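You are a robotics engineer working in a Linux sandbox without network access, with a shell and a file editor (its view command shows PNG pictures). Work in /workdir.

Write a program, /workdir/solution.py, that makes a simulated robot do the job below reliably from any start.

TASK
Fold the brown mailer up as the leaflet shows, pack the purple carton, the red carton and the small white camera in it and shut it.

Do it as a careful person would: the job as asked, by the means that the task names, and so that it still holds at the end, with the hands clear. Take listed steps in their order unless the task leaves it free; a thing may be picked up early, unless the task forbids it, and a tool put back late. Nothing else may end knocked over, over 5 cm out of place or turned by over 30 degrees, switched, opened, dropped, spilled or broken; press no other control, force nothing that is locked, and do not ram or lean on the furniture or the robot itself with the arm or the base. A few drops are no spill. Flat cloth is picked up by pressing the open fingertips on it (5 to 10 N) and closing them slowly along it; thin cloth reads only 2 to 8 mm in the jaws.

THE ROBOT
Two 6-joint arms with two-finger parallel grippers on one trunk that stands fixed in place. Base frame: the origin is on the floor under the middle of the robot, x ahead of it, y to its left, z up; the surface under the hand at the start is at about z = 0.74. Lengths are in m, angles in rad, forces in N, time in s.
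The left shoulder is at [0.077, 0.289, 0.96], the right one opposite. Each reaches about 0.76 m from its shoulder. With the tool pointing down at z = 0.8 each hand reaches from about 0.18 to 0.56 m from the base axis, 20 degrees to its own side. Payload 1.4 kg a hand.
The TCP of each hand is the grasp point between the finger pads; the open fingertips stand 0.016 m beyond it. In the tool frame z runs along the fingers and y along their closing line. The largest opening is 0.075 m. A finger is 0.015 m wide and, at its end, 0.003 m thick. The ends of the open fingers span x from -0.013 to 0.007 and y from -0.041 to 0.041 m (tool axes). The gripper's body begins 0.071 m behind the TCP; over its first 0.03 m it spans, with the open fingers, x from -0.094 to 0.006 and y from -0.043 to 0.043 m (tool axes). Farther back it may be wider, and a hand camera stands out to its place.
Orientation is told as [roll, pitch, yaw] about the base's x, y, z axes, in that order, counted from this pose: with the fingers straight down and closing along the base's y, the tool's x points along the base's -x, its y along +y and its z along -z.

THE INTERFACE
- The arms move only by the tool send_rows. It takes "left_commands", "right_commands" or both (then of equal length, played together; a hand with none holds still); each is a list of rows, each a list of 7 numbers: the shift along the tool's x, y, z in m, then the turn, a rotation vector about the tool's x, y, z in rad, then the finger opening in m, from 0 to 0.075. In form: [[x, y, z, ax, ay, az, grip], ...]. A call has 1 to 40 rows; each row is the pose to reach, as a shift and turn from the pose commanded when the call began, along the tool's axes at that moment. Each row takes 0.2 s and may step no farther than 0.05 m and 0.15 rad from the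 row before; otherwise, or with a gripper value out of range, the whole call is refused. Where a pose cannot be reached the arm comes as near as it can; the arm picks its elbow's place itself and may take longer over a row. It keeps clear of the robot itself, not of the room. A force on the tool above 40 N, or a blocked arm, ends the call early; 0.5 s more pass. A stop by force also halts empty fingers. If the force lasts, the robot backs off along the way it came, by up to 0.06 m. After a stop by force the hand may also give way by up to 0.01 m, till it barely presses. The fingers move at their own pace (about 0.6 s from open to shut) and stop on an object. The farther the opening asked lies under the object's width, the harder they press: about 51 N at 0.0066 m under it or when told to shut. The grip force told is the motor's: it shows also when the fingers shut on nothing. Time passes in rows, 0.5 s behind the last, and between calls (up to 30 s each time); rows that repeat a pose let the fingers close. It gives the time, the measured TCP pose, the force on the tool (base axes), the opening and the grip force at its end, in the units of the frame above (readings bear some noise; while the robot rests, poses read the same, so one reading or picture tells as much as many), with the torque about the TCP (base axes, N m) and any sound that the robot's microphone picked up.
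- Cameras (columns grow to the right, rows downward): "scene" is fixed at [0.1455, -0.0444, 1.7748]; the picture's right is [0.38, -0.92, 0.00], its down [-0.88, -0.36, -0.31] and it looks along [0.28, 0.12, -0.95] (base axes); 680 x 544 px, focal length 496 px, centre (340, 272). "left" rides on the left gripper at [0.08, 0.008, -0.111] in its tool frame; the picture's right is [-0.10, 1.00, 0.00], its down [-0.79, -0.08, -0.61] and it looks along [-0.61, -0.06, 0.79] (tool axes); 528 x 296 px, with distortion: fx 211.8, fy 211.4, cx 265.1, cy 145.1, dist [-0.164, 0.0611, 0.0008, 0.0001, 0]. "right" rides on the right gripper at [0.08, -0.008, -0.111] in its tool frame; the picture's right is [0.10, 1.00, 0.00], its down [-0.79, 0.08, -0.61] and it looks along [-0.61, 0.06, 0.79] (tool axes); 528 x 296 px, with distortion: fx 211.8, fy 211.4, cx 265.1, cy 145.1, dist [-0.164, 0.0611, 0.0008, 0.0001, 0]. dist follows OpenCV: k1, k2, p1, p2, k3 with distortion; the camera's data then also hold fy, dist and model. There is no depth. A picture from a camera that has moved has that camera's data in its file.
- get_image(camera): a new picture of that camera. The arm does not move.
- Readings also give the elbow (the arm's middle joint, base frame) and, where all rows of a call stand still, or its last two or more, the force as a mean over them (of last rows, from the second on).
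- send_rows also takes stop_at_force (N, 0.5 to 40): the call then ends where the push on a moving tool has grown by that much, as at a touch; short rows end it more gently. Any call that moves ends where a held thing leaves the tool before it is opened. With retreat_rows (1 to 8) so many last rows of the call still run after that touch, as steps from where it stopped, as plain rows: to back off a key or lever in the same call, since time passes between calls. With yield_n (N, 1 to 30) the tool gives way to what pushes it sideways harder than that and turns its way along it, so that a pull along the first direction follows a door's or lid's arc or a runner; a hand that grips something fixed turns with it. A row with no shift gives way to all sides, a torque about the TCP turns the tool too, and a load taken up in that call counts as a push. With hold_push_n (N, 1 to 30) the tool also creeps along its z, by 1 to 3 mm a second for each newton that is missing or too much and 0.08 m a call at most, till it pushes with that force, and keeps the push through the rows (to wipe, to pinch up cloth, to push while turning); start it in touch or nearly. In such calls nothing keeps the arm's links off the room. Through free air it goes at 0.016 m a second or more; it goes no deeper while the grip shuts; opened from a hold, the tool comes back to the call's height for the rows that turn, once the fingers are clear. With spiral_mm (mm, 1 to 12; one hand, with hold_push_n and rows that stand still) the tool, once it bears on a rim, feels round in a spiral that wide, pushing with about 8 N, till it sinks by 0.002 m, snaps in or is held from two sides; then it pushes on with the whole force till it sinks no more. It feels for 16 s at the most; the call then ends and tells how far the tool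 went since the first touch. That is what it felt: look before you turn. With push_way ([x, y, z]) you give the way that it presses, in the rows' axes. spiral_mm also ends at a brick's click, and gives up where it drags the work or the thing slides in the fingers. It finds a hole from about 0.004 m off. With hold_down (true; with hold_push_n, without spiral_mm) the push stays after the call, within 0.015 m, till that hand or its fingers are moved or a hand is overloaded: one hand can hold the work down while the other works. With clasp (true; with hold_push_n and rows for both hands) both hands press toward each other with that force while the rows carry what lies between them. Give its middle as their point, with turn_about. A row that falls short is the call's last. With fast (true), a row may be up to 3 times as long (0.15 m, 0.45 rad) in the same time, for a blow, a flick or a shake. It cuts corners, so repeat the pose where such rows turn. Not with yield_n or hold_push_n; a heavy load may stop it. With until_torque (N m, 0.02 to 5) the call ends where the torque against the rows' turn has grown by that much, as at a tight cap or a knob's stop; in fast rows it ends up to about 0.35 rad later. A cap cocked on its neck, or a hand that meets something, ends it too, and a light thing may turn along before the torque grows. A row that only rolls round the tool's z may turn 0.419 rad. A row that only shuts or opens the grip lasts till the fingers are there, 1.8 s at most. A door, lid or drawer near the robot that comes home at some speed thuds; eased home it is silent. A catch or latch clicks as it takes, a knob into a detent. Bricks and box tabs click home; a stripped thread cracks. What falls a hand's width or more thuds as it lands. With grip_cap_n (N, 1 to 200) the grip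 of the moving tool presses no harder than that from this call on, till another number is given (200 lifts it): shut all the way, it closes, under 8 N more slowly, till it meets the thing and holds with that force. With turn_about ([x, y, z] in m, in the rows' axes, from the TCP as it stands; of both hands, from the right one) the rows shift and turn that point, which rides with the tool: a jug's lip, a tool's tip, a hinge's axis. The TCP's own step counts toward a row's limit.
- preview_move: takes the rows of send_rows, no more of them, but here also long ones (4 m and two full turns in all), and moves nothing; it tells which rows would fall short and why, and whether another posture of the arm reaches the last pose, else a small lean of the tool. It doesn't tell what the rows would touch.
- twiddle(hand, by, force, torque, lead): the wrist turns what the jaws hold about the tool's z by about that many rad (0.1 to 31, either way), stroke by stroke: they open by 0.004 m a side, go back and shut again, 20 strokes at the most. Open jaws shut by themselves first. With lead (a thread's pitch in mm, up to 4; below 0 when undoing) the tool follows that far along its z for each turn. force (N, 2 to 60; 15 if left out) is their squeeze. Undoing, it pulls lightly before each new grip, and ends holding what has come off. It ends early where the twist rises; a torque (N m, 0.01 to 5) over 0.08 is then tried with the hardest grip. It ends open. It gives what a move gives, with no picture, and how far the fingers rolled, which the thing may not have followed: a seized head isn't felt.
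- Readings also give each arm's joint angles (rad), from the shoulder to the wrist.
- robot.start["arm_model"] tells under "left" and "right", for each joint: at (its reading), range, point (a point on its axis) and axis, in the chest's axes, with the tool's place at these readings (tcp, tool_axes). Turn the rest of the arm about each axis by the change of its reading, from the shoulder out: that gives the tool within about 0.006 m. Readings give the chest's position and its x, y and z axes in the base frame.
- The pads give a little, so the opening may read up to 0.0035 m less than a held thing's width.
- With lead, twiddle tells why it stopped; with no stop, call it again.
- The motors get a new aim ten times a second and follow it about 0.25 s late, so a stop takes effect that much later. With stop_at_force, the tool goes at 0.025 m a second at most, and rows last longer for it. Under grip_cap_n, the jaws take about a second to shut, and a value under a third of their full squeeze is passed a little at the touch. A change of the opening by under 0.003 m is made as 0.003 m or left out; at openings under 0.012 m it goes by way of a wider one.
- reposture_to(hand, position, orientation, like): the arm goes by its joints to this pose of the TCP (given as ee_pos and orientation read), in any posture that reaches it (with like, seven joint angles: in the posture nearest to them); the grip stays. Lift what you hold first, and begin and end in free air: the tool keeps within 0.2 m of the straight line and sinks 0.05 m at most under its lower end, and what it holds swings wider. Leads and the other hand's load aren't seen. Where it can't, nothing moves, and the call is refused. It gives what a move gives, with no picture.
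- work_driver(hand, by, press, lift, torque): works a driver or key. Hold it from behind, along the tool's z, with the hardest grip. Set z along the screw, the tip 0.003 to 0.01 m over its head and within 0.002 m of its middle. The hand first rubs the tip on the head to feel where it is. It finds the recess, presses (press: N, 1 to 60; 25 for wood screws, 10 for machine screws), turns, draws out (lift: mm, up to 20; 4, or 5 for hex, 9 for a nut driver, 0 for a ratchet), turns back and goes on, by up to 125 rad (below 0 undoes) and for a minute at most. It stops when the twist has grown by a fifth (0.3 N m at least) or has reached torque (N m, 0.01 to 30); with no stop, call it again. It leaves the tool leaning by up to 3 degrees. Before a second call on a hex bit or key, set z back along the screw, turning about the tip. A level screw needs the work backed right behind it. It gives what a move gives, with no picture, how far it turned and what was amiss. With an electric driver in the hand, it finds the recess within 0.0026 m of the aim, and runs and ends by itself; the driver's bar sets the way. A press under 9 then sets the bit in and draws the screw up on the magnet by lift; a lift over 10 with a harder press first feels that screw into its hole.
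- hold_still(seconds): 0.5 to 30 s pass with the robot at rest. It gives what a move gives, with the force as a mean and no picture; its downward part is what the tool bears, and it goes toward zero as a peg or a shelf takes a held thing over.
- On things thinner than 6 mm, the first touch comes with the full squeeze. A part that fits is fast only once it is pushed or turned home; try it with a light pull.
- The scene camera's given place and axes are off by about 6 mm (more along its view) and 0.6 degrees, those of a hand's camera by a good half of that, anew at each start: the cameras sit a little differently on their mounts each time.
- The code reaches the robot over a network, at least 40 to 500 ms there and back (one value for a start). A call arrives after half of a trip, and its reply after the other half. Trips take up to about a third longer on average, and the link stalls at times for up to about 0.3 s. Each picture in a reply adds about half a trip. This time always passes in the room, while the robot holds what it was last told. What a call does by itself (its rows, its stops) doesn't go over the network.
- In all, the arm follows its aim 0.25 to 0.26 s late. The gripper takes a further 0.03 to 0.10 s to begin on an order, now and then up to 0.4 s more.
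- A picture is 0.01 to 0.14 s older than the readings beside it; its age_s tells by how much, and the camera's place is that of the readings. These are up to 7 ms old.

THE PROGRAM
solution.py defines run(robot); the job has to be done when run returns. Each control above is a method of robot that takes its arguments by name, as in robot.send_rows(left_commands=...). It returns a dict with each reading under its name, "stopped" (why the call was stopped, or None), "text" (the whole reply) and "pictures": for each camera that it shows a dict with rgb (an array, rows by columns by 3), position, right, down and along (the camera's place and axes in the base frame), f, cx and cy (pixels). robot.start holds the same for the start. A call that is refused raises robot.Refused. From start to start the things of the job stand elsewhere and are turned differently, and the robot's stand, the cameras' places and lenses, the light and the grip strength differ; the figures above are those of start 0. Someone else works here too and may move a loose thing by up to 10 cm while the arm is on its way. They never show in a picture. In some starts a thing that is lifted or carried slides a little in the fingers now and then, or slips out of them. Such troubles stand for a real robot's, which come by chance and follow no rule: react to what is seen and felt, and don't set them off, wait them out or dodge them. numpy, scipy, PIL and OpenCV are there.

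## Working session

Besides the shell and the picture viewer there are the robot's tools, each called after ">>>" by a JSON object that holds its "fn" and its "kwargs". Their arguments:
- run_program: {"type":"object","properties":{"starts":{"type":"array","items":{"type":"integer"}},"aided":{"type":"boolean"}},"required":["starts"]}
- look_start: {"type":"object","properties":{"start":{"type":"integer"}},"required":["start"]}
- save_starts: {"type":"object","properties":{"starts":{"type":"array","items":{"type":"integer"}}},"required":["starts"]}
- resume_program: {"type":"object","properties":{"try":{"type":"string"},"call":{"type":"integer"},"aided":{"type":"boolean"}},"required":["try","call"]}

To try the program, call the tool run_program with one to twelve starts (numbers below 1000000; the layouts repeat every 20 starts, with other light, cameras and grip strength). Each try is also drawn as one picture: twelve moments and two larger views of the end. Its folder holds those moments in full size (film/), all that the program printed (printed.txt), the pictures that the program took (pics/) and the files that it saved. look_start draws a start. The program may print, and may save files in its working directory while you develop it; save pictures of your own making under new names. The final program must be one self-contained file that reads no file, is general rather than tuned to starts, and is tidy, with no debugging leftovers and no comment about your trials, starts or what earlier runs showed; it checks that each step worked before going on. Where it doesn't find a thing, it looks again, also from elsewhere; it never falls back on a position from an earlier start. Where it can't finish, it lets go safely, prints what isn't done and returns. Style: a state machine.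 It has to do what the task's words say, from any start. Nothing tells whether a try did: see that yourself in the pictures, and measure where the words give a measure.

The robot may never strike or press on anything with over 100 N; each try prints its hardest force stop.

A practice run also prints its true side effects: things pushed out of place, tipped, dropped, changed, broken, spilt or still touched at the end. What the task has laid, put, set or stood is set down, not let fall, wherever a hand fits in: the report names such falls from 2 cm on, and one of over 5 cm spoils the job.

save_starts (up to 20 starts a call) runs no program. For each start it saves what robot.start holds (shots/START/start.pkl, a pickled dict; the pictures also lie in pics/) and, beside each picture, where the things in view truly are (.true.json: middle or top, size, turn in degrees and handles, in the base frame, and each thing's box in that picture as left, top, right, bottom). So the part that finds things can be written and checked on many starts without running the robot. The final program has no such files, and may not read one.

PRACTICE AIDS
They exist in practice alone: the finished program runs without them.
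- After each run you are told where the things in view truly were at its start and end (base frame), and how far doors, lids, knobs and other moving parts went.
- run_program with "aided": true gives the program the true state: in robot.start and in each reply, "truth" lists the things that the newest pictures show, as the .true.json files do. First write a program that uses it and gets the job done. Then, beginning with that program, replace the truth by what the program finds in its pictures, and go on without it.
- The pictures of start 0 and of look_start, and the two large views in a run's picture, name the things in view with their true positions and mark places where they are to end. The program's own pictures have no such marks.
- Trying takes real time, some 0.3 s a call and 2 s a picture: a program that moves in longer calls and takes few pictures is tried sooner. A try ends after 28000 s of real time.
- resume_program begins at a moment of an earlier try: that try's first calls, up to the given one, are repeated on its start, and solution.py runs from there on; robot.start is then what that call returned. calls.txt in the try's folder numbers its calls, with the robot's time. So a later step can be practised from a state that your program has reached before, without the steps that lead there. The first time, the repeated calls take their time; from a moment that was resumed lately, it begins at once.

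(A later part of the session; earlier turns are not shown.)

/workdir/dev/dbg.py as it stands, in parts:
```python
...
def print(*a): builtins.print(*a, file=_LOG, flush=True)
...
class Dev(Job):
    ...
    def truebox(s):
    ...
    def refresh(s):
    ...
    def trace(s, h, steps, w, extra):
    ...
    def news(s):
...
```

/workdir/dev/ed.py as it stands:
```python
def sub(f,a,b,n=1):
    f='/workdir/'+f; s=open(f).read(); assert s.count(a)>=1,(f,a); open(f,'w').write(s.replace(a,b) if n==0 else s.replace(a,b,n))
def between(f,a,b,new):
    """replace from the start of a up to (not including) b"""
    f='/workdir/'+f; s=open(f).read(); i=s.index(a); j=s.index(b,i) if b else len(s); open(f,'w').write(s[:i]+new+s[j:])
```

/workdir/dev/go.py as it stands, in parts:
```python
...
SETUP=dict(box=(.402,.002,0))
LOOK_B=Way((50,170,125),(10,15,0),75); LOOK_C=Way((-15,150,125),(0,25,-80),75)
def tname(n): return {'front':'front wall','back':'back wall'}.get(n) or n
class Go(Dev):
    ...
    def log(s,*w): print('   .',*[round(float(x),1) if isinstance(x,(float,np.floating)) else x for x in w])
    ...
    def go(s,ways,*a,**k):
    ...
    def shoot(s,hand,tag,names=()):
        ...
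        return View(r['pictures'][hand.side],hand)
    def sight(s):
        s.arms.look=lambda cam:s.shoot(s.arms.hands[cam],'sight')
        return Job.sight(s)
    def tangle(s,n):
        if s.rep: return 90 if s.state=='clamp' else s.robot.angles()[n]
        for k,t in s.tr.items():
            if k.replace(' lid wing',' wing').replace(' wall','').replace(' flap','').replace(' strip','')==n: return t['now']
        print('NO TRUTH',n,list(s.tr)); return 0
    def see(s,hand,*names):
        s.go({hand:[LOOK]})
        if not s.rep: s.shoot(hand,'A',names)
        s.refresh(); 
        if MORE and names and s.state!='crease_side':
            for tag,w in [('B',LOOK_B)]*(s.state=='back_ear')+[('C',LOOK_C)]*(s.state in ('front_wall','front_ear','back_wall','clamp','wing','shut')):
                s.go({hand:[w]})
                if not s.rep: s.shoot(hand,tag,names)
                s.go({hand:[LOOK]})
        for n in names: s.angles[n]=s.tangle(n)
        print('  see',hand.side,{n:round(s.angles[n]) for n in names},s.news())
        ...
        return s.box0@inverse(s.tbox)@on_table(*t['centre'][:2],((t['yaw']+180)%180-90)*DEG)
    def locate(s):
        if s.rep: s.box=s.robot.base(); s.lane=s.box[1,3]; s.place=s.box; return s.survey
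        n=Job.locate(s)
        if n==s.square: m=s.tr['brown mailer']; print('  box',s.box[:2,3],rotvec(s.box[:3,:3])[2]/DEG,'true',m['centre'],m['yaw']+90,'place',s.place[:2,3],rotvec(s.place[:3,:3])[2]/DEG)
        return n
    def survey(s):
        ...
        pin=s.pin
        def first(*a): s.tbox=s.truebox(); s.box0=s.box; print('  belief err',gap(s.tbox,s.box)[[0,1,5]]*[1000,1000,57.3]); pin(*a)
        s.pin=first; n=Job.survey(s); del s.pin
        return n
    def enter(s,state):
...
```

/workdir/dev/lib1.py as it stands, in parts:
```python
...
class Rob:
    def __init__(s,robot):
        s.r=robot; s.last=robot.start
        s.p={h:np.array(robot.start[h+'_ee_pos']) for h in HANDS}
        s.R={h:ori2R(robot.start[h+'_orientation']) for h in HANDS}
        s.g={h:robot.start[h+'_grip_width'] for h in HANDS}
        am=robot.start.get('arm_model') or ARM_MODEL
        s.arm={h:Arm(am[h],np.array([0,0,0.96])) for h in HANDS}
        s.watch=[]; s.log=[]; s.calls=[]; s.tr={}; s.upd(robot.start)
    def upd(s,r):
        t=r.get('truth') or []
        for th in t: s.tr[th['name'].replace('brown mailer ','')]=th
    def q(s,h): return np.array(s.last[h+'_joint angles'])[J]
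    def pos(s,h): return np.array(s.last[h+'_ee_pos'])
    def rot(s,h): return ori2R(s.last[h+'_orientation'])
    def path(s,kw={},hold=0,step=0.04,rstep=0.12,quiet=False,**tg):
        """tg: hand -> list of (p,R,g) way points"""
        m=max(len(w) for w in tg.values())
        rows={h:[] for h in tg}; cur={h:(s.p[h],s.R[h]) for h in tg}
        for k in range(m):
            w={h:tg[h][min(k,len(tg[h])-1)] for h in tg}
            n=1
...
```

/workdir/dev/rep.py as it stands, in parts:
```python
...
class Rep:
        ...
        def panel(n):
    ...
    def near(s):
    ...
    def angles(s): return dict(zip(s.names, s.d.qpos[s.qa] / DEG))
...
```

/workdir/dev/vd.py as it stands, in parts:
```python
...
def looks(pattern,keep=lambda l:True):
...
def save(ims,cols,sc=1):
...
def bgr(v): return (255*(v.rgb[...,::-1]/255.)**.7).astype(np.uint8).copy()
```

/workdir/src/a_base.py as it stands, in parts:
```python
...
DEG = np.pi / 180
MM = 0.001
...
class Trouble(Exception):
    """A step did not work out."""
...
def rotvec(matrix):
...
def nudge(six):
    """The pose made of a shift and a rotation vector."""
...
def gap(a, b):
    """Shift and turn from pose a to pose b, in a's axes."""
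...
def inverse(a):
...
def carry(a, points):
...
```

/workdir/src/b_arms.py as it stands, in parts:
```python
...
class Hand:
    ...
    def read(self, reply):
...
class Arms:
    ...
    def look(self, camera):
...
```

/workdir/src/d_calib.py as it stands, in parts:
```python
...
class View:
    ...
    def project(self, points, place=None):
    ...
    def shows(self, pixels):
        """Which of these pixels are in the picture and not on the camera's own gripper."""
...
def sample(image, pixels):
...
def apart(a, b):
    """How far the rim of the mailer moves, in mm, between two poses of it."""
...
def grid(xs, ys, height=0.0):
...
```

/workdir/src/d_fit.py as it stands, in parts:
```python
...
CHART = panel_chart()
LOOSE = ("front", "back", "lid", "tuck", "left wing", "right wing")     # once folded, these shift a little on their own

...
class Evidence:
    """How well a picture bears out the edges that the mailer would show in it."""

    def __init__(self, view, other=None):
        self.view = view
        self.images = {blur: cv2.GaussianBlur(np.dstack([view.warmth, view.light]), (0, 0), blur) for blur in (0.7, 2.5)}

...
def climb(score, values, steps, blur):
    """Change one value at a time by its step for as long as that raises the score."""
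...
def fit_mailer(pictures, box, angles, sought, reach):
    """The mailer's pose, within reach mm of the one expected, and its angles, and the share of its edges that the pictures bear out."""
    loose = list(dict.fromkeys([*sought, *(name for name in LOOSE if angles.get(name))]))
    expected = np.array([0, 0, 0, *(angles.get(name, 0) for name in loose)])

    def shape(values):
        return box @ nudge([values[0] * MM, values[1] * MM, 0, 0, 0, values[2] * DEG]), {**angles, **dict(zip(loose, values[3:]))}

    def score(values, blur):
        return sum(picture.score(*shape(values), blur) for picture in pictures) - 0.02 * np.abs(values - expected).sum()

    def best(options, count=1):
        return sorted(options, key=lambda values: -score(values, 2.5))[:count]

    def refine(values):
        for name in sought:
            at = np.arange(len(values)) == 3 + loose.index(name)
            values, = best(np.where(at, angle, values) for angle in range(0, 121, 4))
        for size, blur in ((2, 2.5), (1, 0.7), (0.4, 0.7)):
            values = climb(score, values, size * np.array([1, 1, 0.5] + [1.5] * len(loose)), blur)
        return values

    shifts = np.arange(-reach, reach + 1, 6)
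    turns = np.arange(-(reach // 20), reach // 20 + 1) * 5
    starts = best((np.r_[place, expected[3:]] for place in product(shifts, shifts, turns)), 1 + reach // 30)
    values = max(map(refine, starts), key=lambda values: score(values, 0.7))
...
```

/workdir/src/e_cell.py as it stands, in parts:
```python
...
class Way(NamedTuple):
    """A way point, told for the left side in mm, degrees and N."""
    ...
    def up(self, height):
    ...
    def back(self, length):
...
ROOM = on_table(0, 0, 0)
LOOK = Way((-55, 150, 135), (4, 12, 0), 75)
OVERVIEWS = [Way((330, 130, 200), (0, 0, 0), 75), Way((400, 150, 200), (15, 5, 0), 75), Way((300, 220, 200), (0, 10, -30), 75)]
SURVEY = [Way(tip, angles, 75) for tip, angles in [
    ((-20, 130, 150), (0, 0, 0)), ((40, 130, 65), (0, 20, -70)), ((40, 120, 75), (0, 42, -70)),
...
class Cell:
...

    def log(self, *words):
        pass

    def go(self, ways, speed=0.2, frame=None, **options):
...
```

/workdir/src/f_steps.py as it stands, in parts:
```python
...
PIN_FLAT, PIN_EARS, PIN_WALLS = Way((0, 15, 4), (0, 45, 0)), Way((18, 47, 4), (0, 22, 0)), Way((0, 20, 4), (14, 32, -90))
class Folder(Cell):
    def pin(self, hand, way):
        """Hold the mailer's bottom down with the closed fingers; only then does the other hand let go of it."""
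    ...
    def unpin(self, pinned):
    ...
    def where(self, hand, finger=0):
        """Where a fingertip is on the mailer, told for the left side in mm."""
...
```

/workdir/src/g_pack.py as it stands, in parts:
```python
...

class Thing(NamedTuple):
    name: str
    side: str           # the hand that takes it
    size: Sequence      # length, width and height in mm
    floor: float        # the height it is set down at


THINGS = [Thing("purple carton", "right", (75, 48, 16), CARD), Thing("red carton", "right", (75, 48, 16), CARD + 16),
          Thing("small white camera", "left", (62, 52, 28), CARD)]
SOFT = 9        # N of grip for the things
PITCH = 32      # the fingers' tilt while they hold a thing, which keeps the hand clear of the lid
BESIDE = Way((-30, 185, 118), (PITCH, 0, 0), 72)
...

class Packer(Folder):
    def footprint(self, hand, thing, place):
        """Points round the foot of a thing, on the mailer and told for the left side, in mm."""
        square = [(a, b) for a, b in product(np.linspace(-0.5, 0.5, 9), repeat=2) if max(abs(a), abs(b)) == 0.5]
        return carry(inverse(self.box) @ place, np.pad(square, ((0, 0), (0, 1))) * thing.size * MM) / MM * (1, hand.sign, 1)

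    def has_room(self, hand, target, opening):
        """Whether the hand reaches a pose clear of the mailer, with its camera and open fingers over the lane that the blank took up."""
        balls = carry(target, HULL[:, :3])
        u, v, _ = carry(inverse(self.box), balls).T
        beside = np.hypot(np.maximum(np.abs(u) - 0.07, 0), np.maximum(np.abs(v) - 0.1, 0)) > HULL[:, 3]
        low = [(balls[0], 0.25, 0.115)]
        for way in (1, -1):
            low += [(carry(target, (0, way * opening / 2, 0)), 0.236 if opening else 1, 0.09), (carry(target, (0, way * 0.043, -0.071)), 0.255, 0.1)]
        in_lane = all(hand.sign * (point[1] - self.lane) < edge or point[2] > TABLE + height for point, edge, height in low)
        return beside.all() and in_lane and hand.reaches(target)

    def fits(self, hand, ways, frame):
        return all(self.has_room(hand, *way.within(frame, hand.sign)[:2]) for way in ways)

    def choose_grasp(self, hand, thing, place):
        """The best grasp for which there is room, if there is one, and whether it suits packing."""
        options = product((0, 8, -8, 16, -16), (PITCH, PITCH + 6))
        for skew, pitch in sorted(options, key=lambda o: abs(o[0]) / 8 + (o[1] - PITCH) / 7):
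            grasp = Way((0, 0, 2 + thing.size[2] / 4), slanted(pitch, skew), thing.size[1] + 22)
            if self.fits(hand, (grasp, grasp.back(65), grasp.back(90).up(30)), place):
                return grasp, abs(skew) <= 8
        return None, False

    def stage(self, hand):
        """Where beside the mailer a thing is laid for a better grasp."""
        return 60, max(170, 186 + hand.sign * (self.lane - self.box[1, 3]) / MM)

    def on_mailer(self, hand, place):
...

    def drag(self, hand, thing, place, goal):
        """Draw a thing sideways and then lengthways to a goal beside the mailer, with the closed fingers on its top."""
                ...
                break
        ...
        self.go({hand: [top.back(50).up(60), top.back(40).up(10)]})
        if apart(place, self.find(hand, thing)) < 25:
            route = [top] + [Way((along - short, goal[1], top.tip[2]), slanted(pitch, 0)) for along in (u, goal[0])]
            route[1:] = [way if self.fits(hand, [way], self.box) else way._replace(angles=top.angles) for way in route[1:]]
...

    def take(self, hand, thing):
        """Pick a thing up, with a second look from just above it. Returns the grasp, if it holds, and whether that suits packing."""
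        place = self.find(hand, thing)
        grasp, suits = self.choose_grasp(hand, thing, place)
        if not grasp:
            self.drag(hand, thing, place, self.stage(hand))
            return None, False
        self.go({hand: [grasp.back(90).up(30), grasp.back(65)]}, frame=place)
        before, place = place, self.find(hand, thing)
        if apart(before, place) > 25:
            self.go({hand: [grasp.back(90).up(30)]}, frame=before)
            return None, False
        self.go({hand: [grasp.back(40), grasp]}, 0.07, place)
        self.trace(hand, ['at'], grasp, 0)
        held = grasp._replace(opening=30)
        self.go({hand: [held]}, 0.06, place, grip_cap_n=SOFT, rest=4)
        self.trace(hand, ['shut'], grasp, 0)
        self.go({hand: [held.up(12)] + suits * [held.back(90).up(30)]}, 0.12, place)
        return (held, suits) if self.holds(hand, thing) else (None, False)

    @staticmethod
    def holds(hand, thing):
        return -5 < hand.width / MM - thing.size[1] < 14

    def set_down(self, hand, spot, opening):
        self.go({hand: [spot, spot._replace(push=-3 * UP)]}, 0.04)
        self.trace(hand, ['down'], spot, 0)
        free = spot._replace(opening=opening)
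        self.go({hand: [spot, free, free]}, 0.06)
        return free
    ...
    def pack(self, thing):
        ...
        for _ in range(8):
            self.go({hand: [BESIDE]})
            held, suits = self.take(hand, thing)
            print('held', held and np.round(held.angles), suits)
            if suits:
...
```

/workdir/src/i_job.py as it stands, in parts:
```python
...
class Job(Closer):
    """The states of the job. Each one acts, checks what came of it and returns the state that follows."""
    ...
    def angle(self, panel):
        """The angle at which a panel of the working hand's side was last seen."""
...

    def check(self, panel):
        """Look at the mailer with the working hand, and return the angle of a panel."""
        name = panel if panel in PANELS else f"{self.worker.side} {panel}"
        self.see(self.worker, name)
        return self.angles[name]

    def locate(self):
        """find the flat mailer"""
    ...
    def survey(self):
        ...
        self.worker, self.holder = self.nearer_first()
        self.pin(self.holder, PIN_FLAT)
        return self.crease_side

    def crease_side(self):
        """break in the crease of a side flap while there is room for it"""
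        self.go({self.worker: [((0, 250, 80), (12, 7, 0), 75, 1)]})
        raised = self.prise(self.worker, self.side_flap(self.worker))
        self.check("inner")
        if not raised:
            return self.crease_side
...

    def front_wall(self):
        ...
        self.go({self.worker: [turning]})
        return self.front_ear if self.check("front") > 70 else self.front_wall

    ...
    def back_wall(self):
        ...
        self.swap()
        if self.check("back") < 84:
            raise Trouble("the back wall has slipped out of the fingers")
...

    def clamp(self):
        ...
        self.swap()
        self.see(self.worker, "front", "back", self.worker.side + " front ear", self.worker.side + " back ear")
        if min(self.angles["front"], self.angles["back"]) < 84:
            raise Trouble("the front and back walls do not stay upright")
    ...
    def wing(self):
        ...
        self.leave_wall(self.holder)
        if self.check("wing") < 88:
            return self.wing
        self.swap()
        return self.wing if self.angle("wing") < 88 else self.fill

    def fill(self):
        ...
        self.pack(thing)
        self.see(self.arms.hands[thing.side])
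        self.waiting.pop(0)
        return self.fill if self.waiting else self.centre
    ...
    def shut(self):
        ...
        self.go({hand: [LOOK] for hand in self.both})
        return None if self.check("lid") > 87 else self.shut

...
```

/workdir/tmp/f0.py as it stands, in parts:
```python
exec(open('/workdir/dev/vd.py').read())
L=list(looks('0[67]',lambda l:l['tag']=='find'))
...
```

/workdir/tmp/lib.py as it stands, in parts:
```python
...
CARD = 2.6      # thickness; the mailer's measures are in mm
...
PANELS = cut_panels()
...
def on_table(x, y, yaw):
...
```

View /workdir/tmp/a.png

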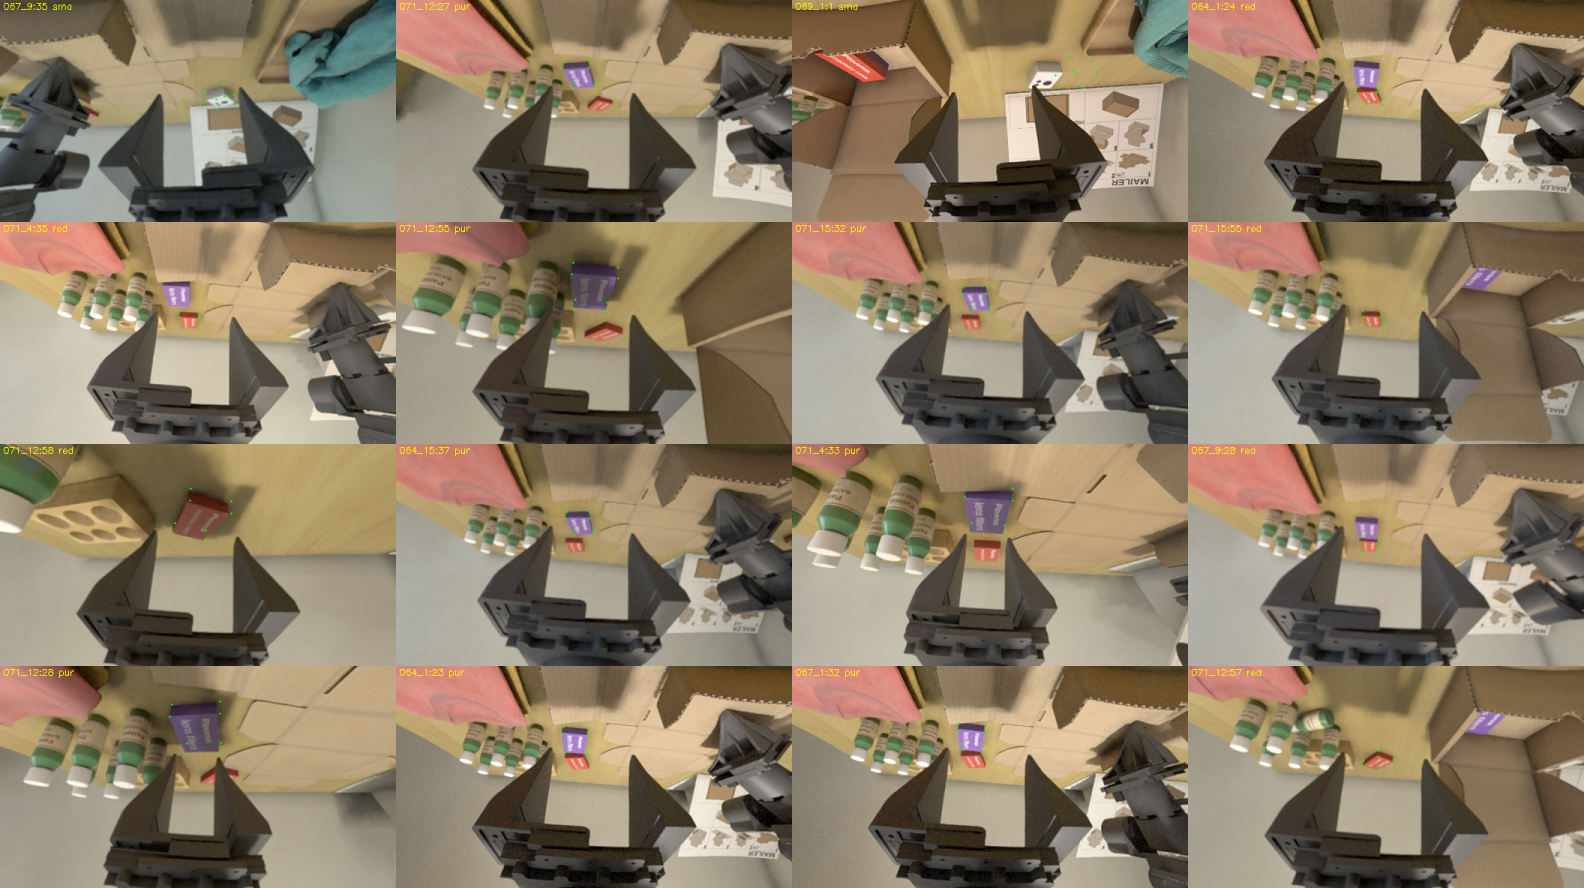

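```bash
cd /workdir && cat > tmp/f1.py <<'E'
exec(open('/workdir/dev/vd.py').read())
L=list(looks('0[67]',lambda l:l['tag']=='find' and l['names'][0][0]=='s'))
ims=[]
for o in L:
    im=bgr(o.view); t=THINGS[2]
    c=np.clip(o.view.project(o.things[t.name][:3,3]),(70,50),(458,246)).astype(int)
    im=cv2.resize(im[c[1]-50:c[1]+50,c[0]-70:c[0]+70],None,fx=1.8,fy=1.8,interpolation=cv2.INTER_CUBIC)
    cv2.putText(im,o.name,(4,12),0,.4,(0,255,255),1); ims.append(im)
save(ims,6,1)
np.set_printoptions(precision=2)
for o in looks('0[67]',lambda l:l['tag']=='find'):
    t=[t for t in THINGS if t.name==o.l['names'][0]][0]; v=o.view
    lg=np.log(cv2.GaussianBlur(v.rgb.astype(np.float32),(0,0),.8)+4); ch=np.dstack([lg[...,0]-lg[...,1],lg[...,2]-lg[...,1],lg.mean(2)])
    c=np.array(list(product((-.45,.45),(-.45,.45),(0,1))))*t.size*MM
    m=np.zeros(v.free.shape,np.uint8); cv2.fillConvexPoly(m,cv2.convexHull(v.project(carry(o.things[t.name],c)).astype(np.int32)),1)
    g=grid(np.arange(.3,.62,.01),o.box[1,3]+o.hand.sign*np.arange(.12,.25,.01)); p=v.project(g); p=p[v.shows(p)].astype(int); ref=np.median(ch[p[:,1],p[:,0]],0)
    x=ch[m>0]-ref
    if int(o.name.split(':')[1])%3==0: print(o.name,t.name[:3],'ref',ref,'thing',*np.percentile(x,(15,50,85),axis=0).T)
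E
python3 tmp/f1.py | sort -k2,2
```

```text
067_9:27 pur ref [ 0.23 -0.38  4.79] thing [-0.    0.12  0.17] [0.6  0.83 0.92] [-0.59  0.01  0.26]
068_1:21 pur ref [ 0.19 -0.53  4.18] thing [-0.02  0.06  0.27] [0.58 0.79 0.96] [-0.86 -0.26  0.  ]
071_12:27 pur ref [ 0.19 -0.35  4.75] thing [-0.    0.14  0.18] [0.54 0.81 0.93] [-0.74  0.05  0.31]
071_12:54 pur ref [ 0.19 -0.56  4.71] thing [0.01 0.15 0.19] [0.84 1.09 1.19] [-1.17  0.03  0.28]
071_15:33 pur ref [ 0.19 -0.36  4.4 ] thing [-0.06  0.04  0.11] [0.54 0.79 1.01] [-0.63 -0.29 -0.01]
071_4:33 pur ref [ 0.23 -0.39  4.61] thing [-0.06  0.02  0.11] [0.49 0.74 0.92] [-0.74 -0.32 -0.02]
064_15:39 red ref [ 0.19 -0.35  4.71] thing [0.33 0.54 0.79] [-0.19  0.06  0.16] [-1.02 -0.17  0.04]
064_1:24 red ref [ 0.19 -0.32  4.9 ] thing [0.37 0.67 0.81] [-0.15  0.05  0.17] [-1.02 -0.26 -0.  ]
067_1:33 red ref [ 0.19 -0.32  4.97] thing [0.37 0.69 0.82] [-0.13  0.04  0.17] [-1.05 -0.26  0.  ]
068_1:24 red ref [ 0.19 -0.55  4.55] thing [0.28 0.5  0.93] [-0.01  0.27  0.32] [-1.34 -0.64 -0.28]
071_12:30 red ref [ 0.19 -0.35  4.77] thing [0.35 0.56 0.78] [-0.21  0.03  0.14] [-1.03 -0.23  0.03]
071_12:57 red ref [ 0.18 -0.58  4.74] thing [0.42 0.66 0.85] [-0.06  0.26  0.37] [-1.08 -0.19  0.06]
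071_12:60 red ref [ 0.18 -0.55  4.73] thing [0.27 0.5  0.87] [0.13 0.29 0.33] [-1.39 -0.77 -0.47]
068_1:27 sma ref [ 0.23 -0.57  4.85] thing [-0.11 -0.08 -0.03] [0.21 0.34 0.41] [-1.23 -0.74 -0.38]
069_1:0 sma ref [ 0.26 -0.49  4.08] thing [-0.13  0.09  0.12] [-0.04  0.01  0.26] [-0.36 -0.25  0.51]
069_1:3 sma ref [ 0.23 -0.55  4.89] thing [-0.23 -0.16 -0.07] [0.34 0.46 0.54] [-0.21  0.34  0.66]
071_12:63 sma ref [ 0.22 -0.55  4.58] thing [-0.11 -0.09 -0.06] [0.28 0.37 0.39] [-0.54 -0.15 -0.01]
```

View /workdir/tmp/a.png

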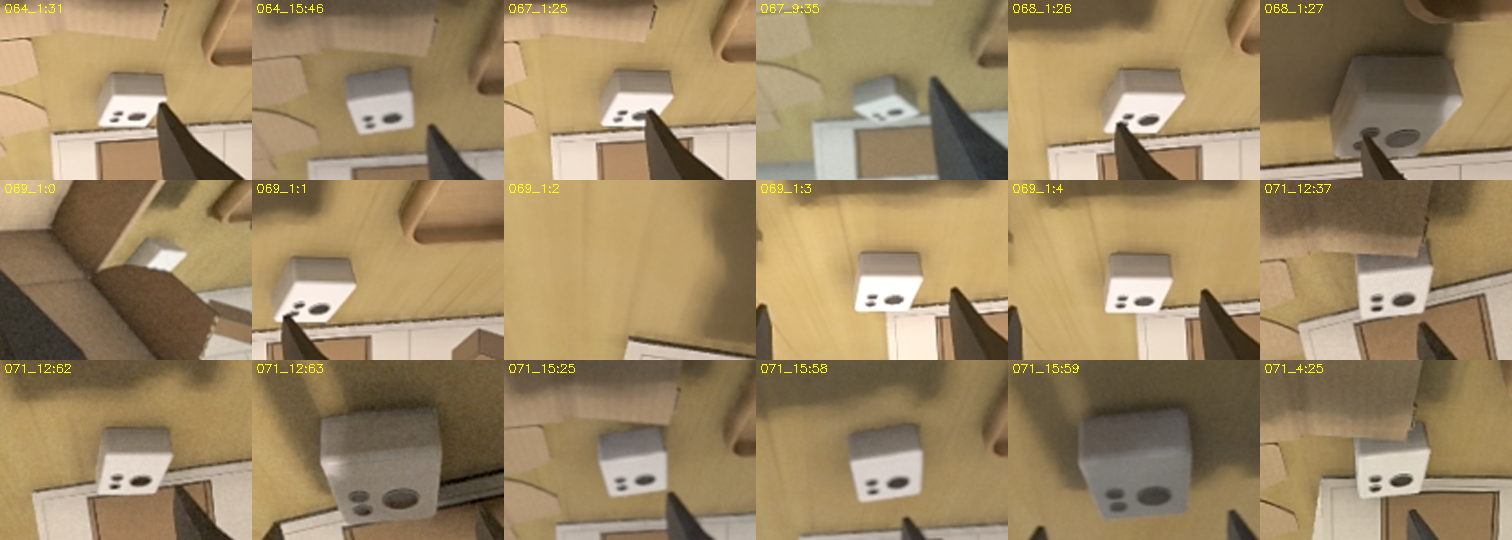

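```bash
cd /workdir && python3 - <<'E'
import sys; sys.path.insert(0,'dev')
from ed import *
sub('src/g_pack.py','''class Thing(NamedTuple):
    name: str
    side: str           # the hand that takes it
    size: Sequence      # length, width and height in mm
    floor: float        # the height it is set down at


THINGS = [Thing("purple carton", "right", (75, 48, 16), CARD), Thing("red carton", "right", (75, 48, 16), CARD + 16),
          Thing("small white camera", "left", (62, 52, 28), CARD)]
''','')
E
cat > src/d_things.py <<'E'


# ---------------------------------------------------------------- seeing the things

class Thing(NamedTuple):
    name: str
    side: str           # the hand that takes it
    size: Sequence      # length, width and height in mm
    floor: float        # the height it is set down at
    warmth: Sequence    # the range of its colour, counted from the table's
    yellow: Sequence


THINGS = [Thing("purple carton", "right", (75, 48, 16), CARD, (0.28, 9), (-9, -0.35)),
          Thing("red carton", "right", (75, 48, 16), CARD + 16, (0.42, 9), (-0.05, 9)),
          Thing("small white camera", "left", (62, 52, 28), CARD, (-0.1, 0.3), (-0.9, -0.27))]
CUBE = np.array(list(product((-0.5, 0.5), (-0.5, 0.5), (0, 1))))


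def likeness(view, thing, ground):
    """How much each pixel has a thing's colour, from 0 to 1; ground is points of which a good part show the bare table."""
    pixels = view.project(ground)
    warmth, yellow = (sample(image, pixels[view.shows(pixels)]) for image in (view.warmth, view.yellow))
    table = (yellow > np.percentile(yellow, 50))
    table &= warmth <= np.median(warmth[table])
    result = 1
    for image, usual, (low, high) in ((view.warmth, warmth, thing.warmth), (view.yellow, yellow, thing.yellow)):
        image = image - np.median(usual[table])
        result = result * np.clip(np.minimum(image - low, high - image) / 0.16 + 0.5, 0, 1)
    return result


def outline_match(view, like, thing, place, margin):
    """How well a thing's outline at this place divides its colour from the rest of the picture, up to 1."""
    hull = cv2.convexHull(np.float32(view.project(carry(place, CUBE * thing.size * MM))))[:, 0]
    sides, middle = np.roll(hull, -1, axis=0) - hull, hull.mean(axis=0)
    rim = hull + sides * np.linspace(0.1, 0.9, 9)[:, None, None] - middle
    pixels = middle + rim * np.array([0.5, 1 - margin, 1 + margin])[:, None, None, None]
    core, inside, outside = sample(like, pixels)
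    match = np.where(view.shows(pixels).all(axis=0), (0.3 * core + 0.7 * inside) - outside, 0.35)
    return np.average(match.mean(axis=0), weights=np.linalg.norm(sides, axis=1) + 1e-6)


def search_thing(view, thing, xs, ys):
    """The likeliest pose of a thing on this grid of the table, and how well it matches."""
    like = likeness(view, thing, grid(xs, ys))
    pixels = view.project(grid(xs, ys, thing.size[2] / 2 * MM))
    above = sample(like, pixels) * view.shows(pixels)
    spots = cv2.GaussianBlur(above, (0, 0), 4) - cv2.GaussianBlur(above, (0, 0), 10)
    peaks = np.argwhere((spots == cv2.dilate(spots, np.ones((7, 7)))) & (spots > 0.05))

    def score(values, margin):
        return outline_match(view, like, thing, on_table(*values), margin)

    found = [(0, None)]
    for i, j in sorted(peaks, key=lambda peak: -spots[tuple(peak)])[:5]:
        for yaw in np.radians([-60, -20, 20, 60]):
            values = (xs[i], ys[j], yaw)
            for size, margin in ((4, 0.3), (2, 0.15), (0.7, 0.08)):
                values = climb(score, values, size * np.array([MM, MM, 2 * DEG]), margin)
            found.append((score(values, 0.08) / 3 + score(values, 0.15) * 2 / 3, on_table(*values[:2], (values[2] + np.pi / 2) % np.pi - np.pi / 2)))
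    return max(found, key=lambda option: option[0])[::-1]
E
cat > tmp/f2.py <<'E'
exec(open('/workdir/dev/vd.py').read())
from multiprocessing import Pool
L=list(looks(sys.argv[1],lambda l:l['tag']=='find'))
def job(i):
    o=L[i]; t=[t for t in THINGS if t.name==o.l['names'][0]][0]; t0=time.time()
    xs=np.arange(.34,.76,.004); ys=o.box[1,3]+o.hand.sign*np.arange(.09,.4,.004)
    p,q=search_thing(o.view,t,xs,ys); e=gap(o.things[t.name],p)[[0,1,5]]*[1000,1000,57.3] if p is not None else np.full(3,999.)
    im=bgr(o.view); im[...,0]=255*likeness(o.view,t,grid(xs,ys))
    if p is not None: cv2.polylines(im,[cv2.convexHull(np.int32(o.view.project(carry(p,CUBE*t.size*MM))))],1,(0,255,0))
    cv2.putText(im,o.name,(4,12),0,.4,(0,255,255),1)
    return t.name[:3],o.name,e,q,time.time()-t0,im
R=Pool(2).map(job,range(len(L))); bad=[]
for k in ('pur','red','sma'):
    v=[r for r in R if r[0]==k]; ok=[r for r in v if np.abs(r[2]/[5,4,7]).max()<1]; e=np.array([r[2] for r in ok])
    print(k,len(ok),'of',len(v),'mean',e.mean(0),'sd',e.std(0),'q %.2f %.2f'%(min(r[3] for r in ok),np.median([r[3] for r in ok])),'%.1fs'%np.mean([r[4] for r in v]))
    for r in v:
        if not any(r is x for x in ok): print('   ',r[1],r[2],'%.2f'%r[3]); bad.append(r[5])
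if bad: save(bad[:12],3,.8)
E
OMP_NUM_THREADS=1 python3 tmp/f2.py '0[67]'
```

```text
pur 17 of 20 mean [ 0.  -2.4 -0.4] sd [1.9 0.5 0.7] q 0.85 0.97 0.1s
    071_4:32 [ 5.2 -2.1 -0.4] 0.92
    071_4:33 [ 5.9 -1.3  1. ] 0.81
    071_4:34 [ 7.5 -1.   2. ] 0.94
red 11 of 15 mean [ 0.4 -2.5 -1.4] sd [2.1 0.7 1.4] q 0.75 0.88 0.1s
    064_1:24 [ 4.5 -4.  -4.4] 0.75
    067_9:28 [16.4 -3.7 -1.1] 0.66
    071_12:30 [8.4 4.1 1.1] 0.67
    071_12:57 [ 0.2 -5.9 -1.5] 0.76
sma 10 of 18 mean [ 0.1 -0.4 -0.7] sd [2.2 1.3 1.7] q 0.64 0.86 0.2s
    064_1:31 [123.7 -31.4  16.4] 0.60
    067_1:25 [-5.5  5.5 90.2] 0.66
    067_9:35 [  55.6 -101.7  -23.1] 0.57
    069_1:0 [-34.   14.2  79.4] 0.54
    069_1:1 [ 17.6 -61.4   3.2] 0.76
    069_1:2 [-46.7 141.7  -7.8] 0.75
    071_12:37 [ 1.8  5.4 85.9] 0.64
    071_4:25 [ 3.   3.6 11.4] 0.52
```

View /workdir/tmp/a.png

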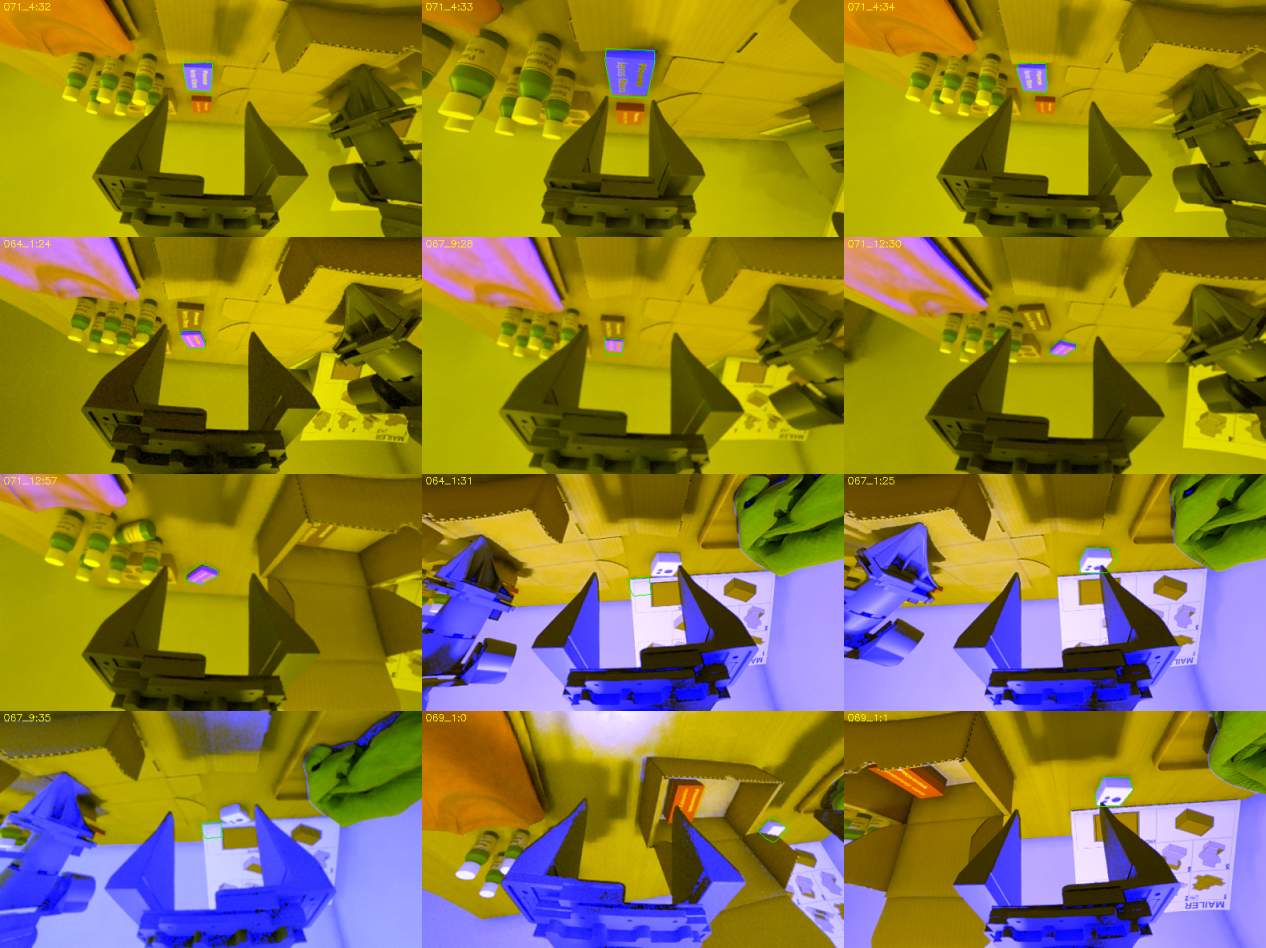

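```bash
cd /workdir && cat > tmp/v5.py <<'E'
exec(open('/workdir/dev/vd.py').read())
from multiprocessing import Pool
L=list(looks(sys.argv[1],lambda l:l['tag']=='A'))[::int(sys.argv[2])]
def job(i):
    o=L[i]; rng=np.random.default_rng(i)
    ang={k:(round(v/5)*5 if abs(v)>3 else 0) for k,v in o.angles.items()}; names=[n for n in o.l['names'] if 'inner' not in n]
    if ang.get('back'): ang['lid']=ang.get('lid') or .1
    E=[Evidence(o.view)]; a=rng.uniform(0,6.3); r=rng.uniform(.03,.09); p=o.box@nudge([r*np.cos(a),r*np.sin(a),0,0,0,rng.normal(0,.1)])
    q0=fit_mailer(E,o.box,ang,names,12)[2]; b1,_,q1=fit_mailer(E,p,ang,names,12); t=time.time(); b2,_,q2=fit_mailer(E,p,ang,names,102)
    return '%s %s good %.2f wrong %.2f(%d) wide %.2f(%d) %.0fs'%(o.name,o.l['state'],q0,q1,apart(b1,o.box),q2,apart(b2,o.box),time.time()-t)
print('\n'.join(Pool(2).map(job,range(len(L)))))
E
OMP_NUM_THREADS=1 python3 tmp/v5.py '071' 3
```

```text
071_12:22 crease_side good 0.30 wrong 0.30(1) wide 0.30(1) 20s
071_12:31 back_ear good 0.36 wrong -0.15(102) wide 0.36(4) 19s
071_12:35 front_ear good 0.32 wrong 0.13(42) wide 0.32(2) 20s
071_12:41 back_wall good 0.33 wrong -0.07(57) wide 0.33(3) 20s
071_12:46 side_over good 0.41 wrong -0.12(108) wide 0.41(3) 18s
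071_12:49 wing good 0.50 wrong -0.10(108) wide 0.50(0) 19s
071_12:56 fill good 0.53 wrong 0.11(65) wide 0.53(1) 22s
071_12:65 centre good 0.54 wrong 0.01(94) wide 0.54(3) 20s
071_15:21 front_wall good 0.33 wrong -0.16(109) wide 0.34(3) 19s
071_15:28 change_hands good 0.26 wrong -0.13(82) wide 0.25(2) 21s
071_15:36 back_ear good 0.29 wrong 0.29(1) wide 0.29(1) 19s
071_15:41 clamp good 0.33 wrong -0.02(62) wide 0.33(4) 19s
071_15:45 move_out good 0.45 wrong -0.01(121) wide 0.45(3) 20s
071_15:49 wing good 0.35 wrong -0.09(113) wide 0.35(5) 17s
071_15:57 fill good 0.44 wrong -0.09(84) wide 0.44(3) 19s
071_15:62 shut good 0.54 wrong 0.17(77) wide 0.54(4) 22s
071_4:23 front_ear good 0.37 wrong -0.15(98) wide 0.37(3) 19s
071_4:29 crease_side good 0.23 wrong -0.12(88) wide 0.23(4) 19s
071_4:38 back_wall good 0.33 wrong -0.16(98) wide 0.33(1) 19s
```

```bash
cd /workdir && cp -r src keep/src_ctx14 2>/dev/null; python3 - <<'E'
import sys; sys.path.insert(0,'dev')
from ed import *
# --- fit
sub('src/d_fit.py','def __init__(self, view, other=None):','def __init__(self, view):')
sub('src/d_fit.py','LOOSE = ("front", "back", "lid", "tuck", "left wing", "right wing")','LOOSE = ("front", "back", "lid", "left wing", "right wing")')
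sub('src/d_fit.py','if angles.get(name))]))','if name in angles)]))')
between('src/d_fit.py','    def best(options, count=1):','    shifts = np.arange','''    def best(options, blur, count=1):
        return sorted(options, key=lambda values: -score(values, blur))[:count]

    def refine(values):
        for size, blur in ((2, 2.5), (1, 0.7), (0.4, 0.7)):
            for name in sought:
                at = np.arange(len(values)) == 3 + loose.index(name)
                tried = np.arange(0, 121, 4) if blur > 1 else values[at] + np.arange(-12, 13, 1.5)
                values, = best((np.where(at, angle, values) for angle in tried), blur)
            values = climb(score, values, size * np.array([1, 1, 0.5] + [1.5] * len(loose)), blur)
        return values

''')
sub('src/d_fit.py','for place in product(shifts, shifts, turns)), 1 + reach // 30)','for place in product(shifts, shifts, turns)), 2.5, 1 + reach // 30)')
# --- things
between('src/d_things.py','def search_thing(','zzzz','') if False else None
s=open('src/d_things.py').read(); s=s[:s.index('def search_thing(')]+'''def search_thing(view, thing, xs, ys, allowed):
    """The likeliest pose of a thing on the allowed part of a grid on the table, and how well it matches."""
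    like = likeness(view, thing, grid(xs[xs > 0.3], ys))
    pixels = view.project(grid(xs, ys, thing.size[2] / 2 * MM))
    above = sample(like, pixels) * view.shows(pixels)
    spots = allowed * (cv2.GaussianBlur(above, (0, 0), 4) - cv2.GaussianBlur(above, (0, 0), 10))
    peaks = np.argwhere((spots == cv2.dilate(spots, np.ones((7, 7)))) & (spots > 0.05))

    def score(values, margin):
        return outline_match(view, like, thing, on_table(*values), margin) - 0.08 * np.sin(values[2]) ** 4

    found = [(0, None)]
    for i, j in sorted(peaks, key=lambda peak: -spots[tuple(peak)])[:5]:
        for yaw in np.radians([-60, -20, 20, 60]):
            values = (xs[i], ys[j], yaw)
            for size, margin in ((4, 0.3), (2, 0.15), (0.7, 0.08)):
                values = climb(score, values, size * np.array([MM, MM, 2 * DEG]), margin)
            found.append((score(values, 0.12), on_table(*values[:2], np.arctan(np.tan(values[2])))))
    return max(found, key=lambda option: option[0])[::-1]
'''
open('src/d_things.py','w').write(s)
# --- cell
sub('src/e_cell.py','''LOOK = Way((-55, 150, 135), (4, 12, 0), 75)
''','''LOOK = Way((-55, 150, 135), (4, 12, 0), 75)
FROM_SIDE, FROM_ABOVE, FROM_FRONT = Way((-15, 150, 125), (0, 25, -80), 75), Way((0, 170, 135), (10, 15, 0), 75), Way((-70, 10, 190), (36, 0, 0))
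''')
sub('src/e_cell.py','''    def log(self, *words):
        pass
''','''    def see(self, hand, *panels, also=()):
        """Bring the mailer's pose and the angles of these panels up to date. Returns how far, in mm, it had moved."""
        before, pictures = self.box, []
        for number, way in enumerate([LOOK, *also, FROM_ABOVE, FROM_SIDE]):
            self.go({hand: [way]})
            pictures.append(Evidence(self.arms.look(hand.side)))
            box, angles, quality = fit_mailer(pictures, self.box, self.angles, panels, 12)
            if quality < 0.19 or apart(box, self.box) > 20:
                box, angles, quality = max((box, angles, quality), fit_mailer(pictures, self.box, self.angles, panels, 108), key=lambda fit: fit[2])
            self.log('fit', number, round(quality, 2), apart(box, before))
            if quality > 0.15:
                if number >= len(also):
                    break
                self.box = box
        else:
            raise Trouble("the mailer cannot be made out")
        moved = apart(before, box)
        self.box, self.angles = before @ nudge(gap(before, box) * np.clip(moved / 6, 0.5, 1)), angles
        if number:
            self.go({hand: [LOOK]})
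        return moved

    def log(self, *words):
        pass
''')
# --- pack
sub('src/g_pack.py','''HULL = ''','''SEEK = [Way((50, 185, 150), (25, 0, 0), 72), Way((20, 205, 150), (22, 0, -25), 72), BESIDE, Way((-50, 170, 150), (5, 10, 0), 72)]
HULL = ''')
sub('src/g_pack.py','''class Packer(Folder):
''','''class Packer(Folder):
    def glance(self, hand, thing, near=None):
        """Look for a thing from where the hand is, near a place or else anywhere outside the mailer. Returns its pose and match."""
        xs, ys = np.arange(0.2, 0.76, 0.004), self.box[1, 3] + hand.sign * np.arange(-0.04, 0.42, 0.004)
        points = grid(xs, ys)
        allowed = (np.abs(carry(inverse(self.box), points)[..., :2]) > (0.07, 0.11)).any(axis=-1)
        if near is not None:
            allowed &= np.linalg.norm(points - near[:3, 3], axis=-1) < 0.04
        return search_thing(self.arms.look(hand.side), thing, xs, ys, allowed)

    def find(self, hand, thing):
        """The pose of a thing, from one clear view of it or from two that agree; None if it is not to be seen."""
        doubtful = []
        for way in SEEK:
            self.go({hand: [way]})
            place, match = self.glance(hand, thing)
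            if match > 0.5:
                if match > 0.75 or any(apart(place, other) < 25 for other in doubtful):
                    return place
                doubtful.append(place)
        return None

    def still_there(self, hand, thing, place):
        """A closer look: the pose of a thing if it lies still near the given place, else None."""
        for _ in range(3):
            before, (place, match) = place, self.glance(hand, thing, place)
            if match < 0.5 or apart(before, place) > 40:
                return None
            if apart(before, place) < 8:
                return place
        return None

''')
sub('src/g_pack.py','''        if apart(place, self.find(hand, thing)) < 25:
''','''        now = self.still_there(hand, thing, place)
        if now is not None and np.linalg.norm(gap(place, now)[:2]) < 0.012:
''')
between('src/g_pack.py','        place = self.find(hand, thing)\n        grasp, suits','    @staticmethod\n    def holds','''        place = self.find(hand, thing)
        if place is None:
            raise Trouble(f"the {thing.name} is not to be seen")
        grasp, suits = self.choose_grasp(hand, thing, place)
        if not grasp:
            self.drag(hand, thing, place, self.stage(hand))
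            return None, False
        self.go({hand: [grasp.back(90).up(30), grasp.back(65)]}, frame=place)
        before, place = place, self.still_there(hand, thing, place)
        if place is None or apart(before, place) > 40 or not self.choose_grasp(hand, thing, place)[0]:
            self.go({hand: [grasp.back(90).up(30)]}, frame=before)
            return None, False
        grasp, suits = self.choose_grasp(hand, thing, place)
        self.go({hand: [grasp.back(40), grasp]}, 0.07, place)
        self.trace(hand, ['at'], grasp, 0)
        held = grasp._replace(opening=30)
        self.go({hand: [held]}, 0.06, place, grip_cap_n=SOFT, rest=4)
        self.trace(hand, ['shut'], grasp, 0)
        gripped, match = self.glance(hand, thing, place)
        self.log('in jaws', match, gripped is not None and gap(place, gripped)[[0, 1, 5]] * (1000, 1000, 57))
        if not self.holds(hand, thing):
            self.go({hand: [grasp, grasp, grasp.back(90).up(30)]}, 0.12, place)
            return None, False
        self.go({hand: [held.up(12)] + suits * [held.back(90).up(30)]}, 0.12, place, carrying=True)
        return held, suits

''')
sub('src/g_pack.py','''            self.go({hand: [BESIDE]})
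            held, suits''','''            held, suits''')
# --- job
sub('src/i_job.py','''    def check(self, panel):
        """Look at the mailer with the working hand, and return the angle of a panel."""
        name = panel if panel in PANELS else f"{self.worker.side} {panel}"
        self.see(self.worker, name)
''','''    def check(self, panel, *also):
        """Look at the mailer with the working hand, and return the angle of a panel."""
        name = panel if panel in PANELS else f"{self.worker.side} {panel}"
        self.see(self.worker, name, also=also)
''')
sub('src/i_job.py','''        self.pin(self.holder, PIN_FLAT)
        return''','''        self.pin(self.holder, PIN_FLAT)
        if self.see(self.worker) > 15:
            self.unpin(self.pinned)
            self.pinned = None
            return self.square
        return''')
sub('src/i_job.py','''        self.check("inner")
''','''        self.angles[self.worker.side + " inner"] = 14 * raised
        self.see(self.worker)
''')
sub('src/i_job.py','self.check("front") > 70','self.check("front", FROM_SIDE) > 70')
sub('src/i_job.py','''                self.go({hand: [BESIDE]})
                place = self.find(hand, thing)
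                rim''','''                place = self.find(hand, thing)
                if place is None:
                    continue
                rim''')
sub('src/i_job.py','''        if self.check("back") < 84:''','''        self.angles["lid"] = 0
        if self.check("back", FROM_SIDE) < 82:''')
sub('src/i_job.py','self.worker.side + " back ear")\n','self.worker.side + " back ear", also=[FROM_SIDE])\n')
sub('src/i_job.py','self.check("wing") < 88','self.check("wing", FROM_FRONT) < 85')
sub('src/i_job.py','self.angle("wing") < 88','self.angle("wing") < 85')
sub('src/i_job.py','''        self.see(self.arms.hands[thing.side])
''','''        self.see(self.arms.hands[thing.side], also=[FROM_FRONT])
''')
sub('src/i_job.py','''        return None if self.check("lid") > 87''','''        self.angles.update(lid=90, tuck=90)
        return None if self.check("lid") > 87''')
E
python3 - <<'E'
s=open('/workdir/dev/go.py').read()
a=s.index("    def sight(s):"); b=s.index("    def tangle(s,n):")
s=s[:a]+s[b:]
a=s.index("    def see(s,hand,*names):"); b=s.index("    def locate(s):")
s=s[:a]+'''    def __init__(s,robot):
        Dev.__init__(s,robot); s.tag=('sight',())
        if not s.rep: s.arms.look=lambda cam:s.shoot(s.arms.hands[cam],*s.tag)
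    def seen(s):
        return s.box0@inverse(s.tbox)@s.truebox()
    def see(s,hand,*names,also=()):
        if s.rep:
            s.go({hand:[LOOK,*also,LOOK]}); s.refresh()
            for n in names: s.angles[n]=s.tangle(n)
            return 0
        s.tag=('see',names); moved=Job.see(s,hand,*names,also=also); s.tag=('sight',())
        if s.tr: print('  see',hand.side,{n:'%.0f/%.0f'%(s.angles[n],s.tangle(n)) for n in names},'moved %.0f err'%moved,np.round(gap(s.seen(),s.box)[[0,1,5]]*[1000,1000,57.3],1),s.news())
        else: print('  see',hand.side,{n:'%.0f'%s.angles[n] for n in names},'moved %.0f'%moved)
        return moved
    def glance(s,hand,thing,near=None):
        if s.rep: b=s.robot.d.body(thing.name); return on_table(*b.xpos[:2],rotvec(b.xmat.reshape(3,3))[2]),1
        s.tag=('find',(thing.name,)); p,q=Job.glance(s,hand,thing,near); s.tag=('sight',()); t=s.tr.get(thing.name); e=''
        if t and p is not None: e=np.round(gap(s.box0@inverse(s.tbox)@on_table(*t['centre'][:2],((t['yaw']+180)%180-90)*DEG),p)[[0,1,5]]*[1000,1000,57.3])
        print('  glance',thing.name[:3],'q%d'%(100*q),p is not None and np.round(s.on_mailer(hand,p)),'err',e); return p,q
'''+s[b:]
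s=s.replace("def first(*a): s.tbox=s.truebox(); s.box0=s.box; print('  belief err',gap(s.tbox,s.box)[[0,1,5]]*[1000,1000,57.3]); pin(*a)","def first(*a):\n            if s.tr: s.tbox=s.truebox(); s.box0=s.box; print('  belief err',gap(s.tbox,s.box)[[0,1,5]]*[1000,1000,57.3])\n            pin(*a)")
s=s.replace("if n==s.square: m=","if n==s.square and s.tr: m=")
s=s.replace("LOOK_B=Way((50,170,125),(10,15,0),75); LOOK_C=Way((-15,150,125),(0,25,-80),75)\n","")
open('/workdir/dev/go.py','w').write(s)
E
sed -i "s/^print(/print(/" dev/go.py; dev/mk.sh go && grep -n "def between" -A4 dev/ed.py; cat dev/q.sh | head -30; time dev/g.sh go s=12,0.025,x=.408,yaw=-13 -0.05 0.13
```

```text
3:def between(f,a,b,new):
4-    """replace from the start of a up to (not including) b"""
5-    f='/workdir/'+f; s=open(f).read(); i=s.index(a); j=s.index(b,i) if b else len(s); open(f,'w').write(s[:i]+new+s[j:])
#!/bin/bash
# static queries: dev/q.sh <<EOF ... (st.py preloaded)
cd /workdir; (echo "import sys; sys.path.insert(0,'/workdir/dev'); from st import *"; cat) > tmp/q_$$.py; python3 tmp/q_$$.py; rm tmp/q_$$.py
 
== s=12,0.025,x=.408,yaw=-13 :: TROUBLE make_room it has not been possible to push the things away from the edge of a back ear     box 408 24  | crease_side_r:Rfin+~shirts=10
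== -0.05 :: TROUBLE Traceback (most recent call last): | KeyError: "Invalid name 'purple carton'. Valid names: ['back', 'base', 'front', 'left back ear', 'left front e | 
== 0.13 :: TROUBLE Traceback (most recent call last): | KeyError: "Invalid name 'small white camera'. Valid names: ['back', 'base', 'front', 'left back ear', 'left fr | 
real	0m29.376s
user	0m44.820s
sys	0m0.142s
```

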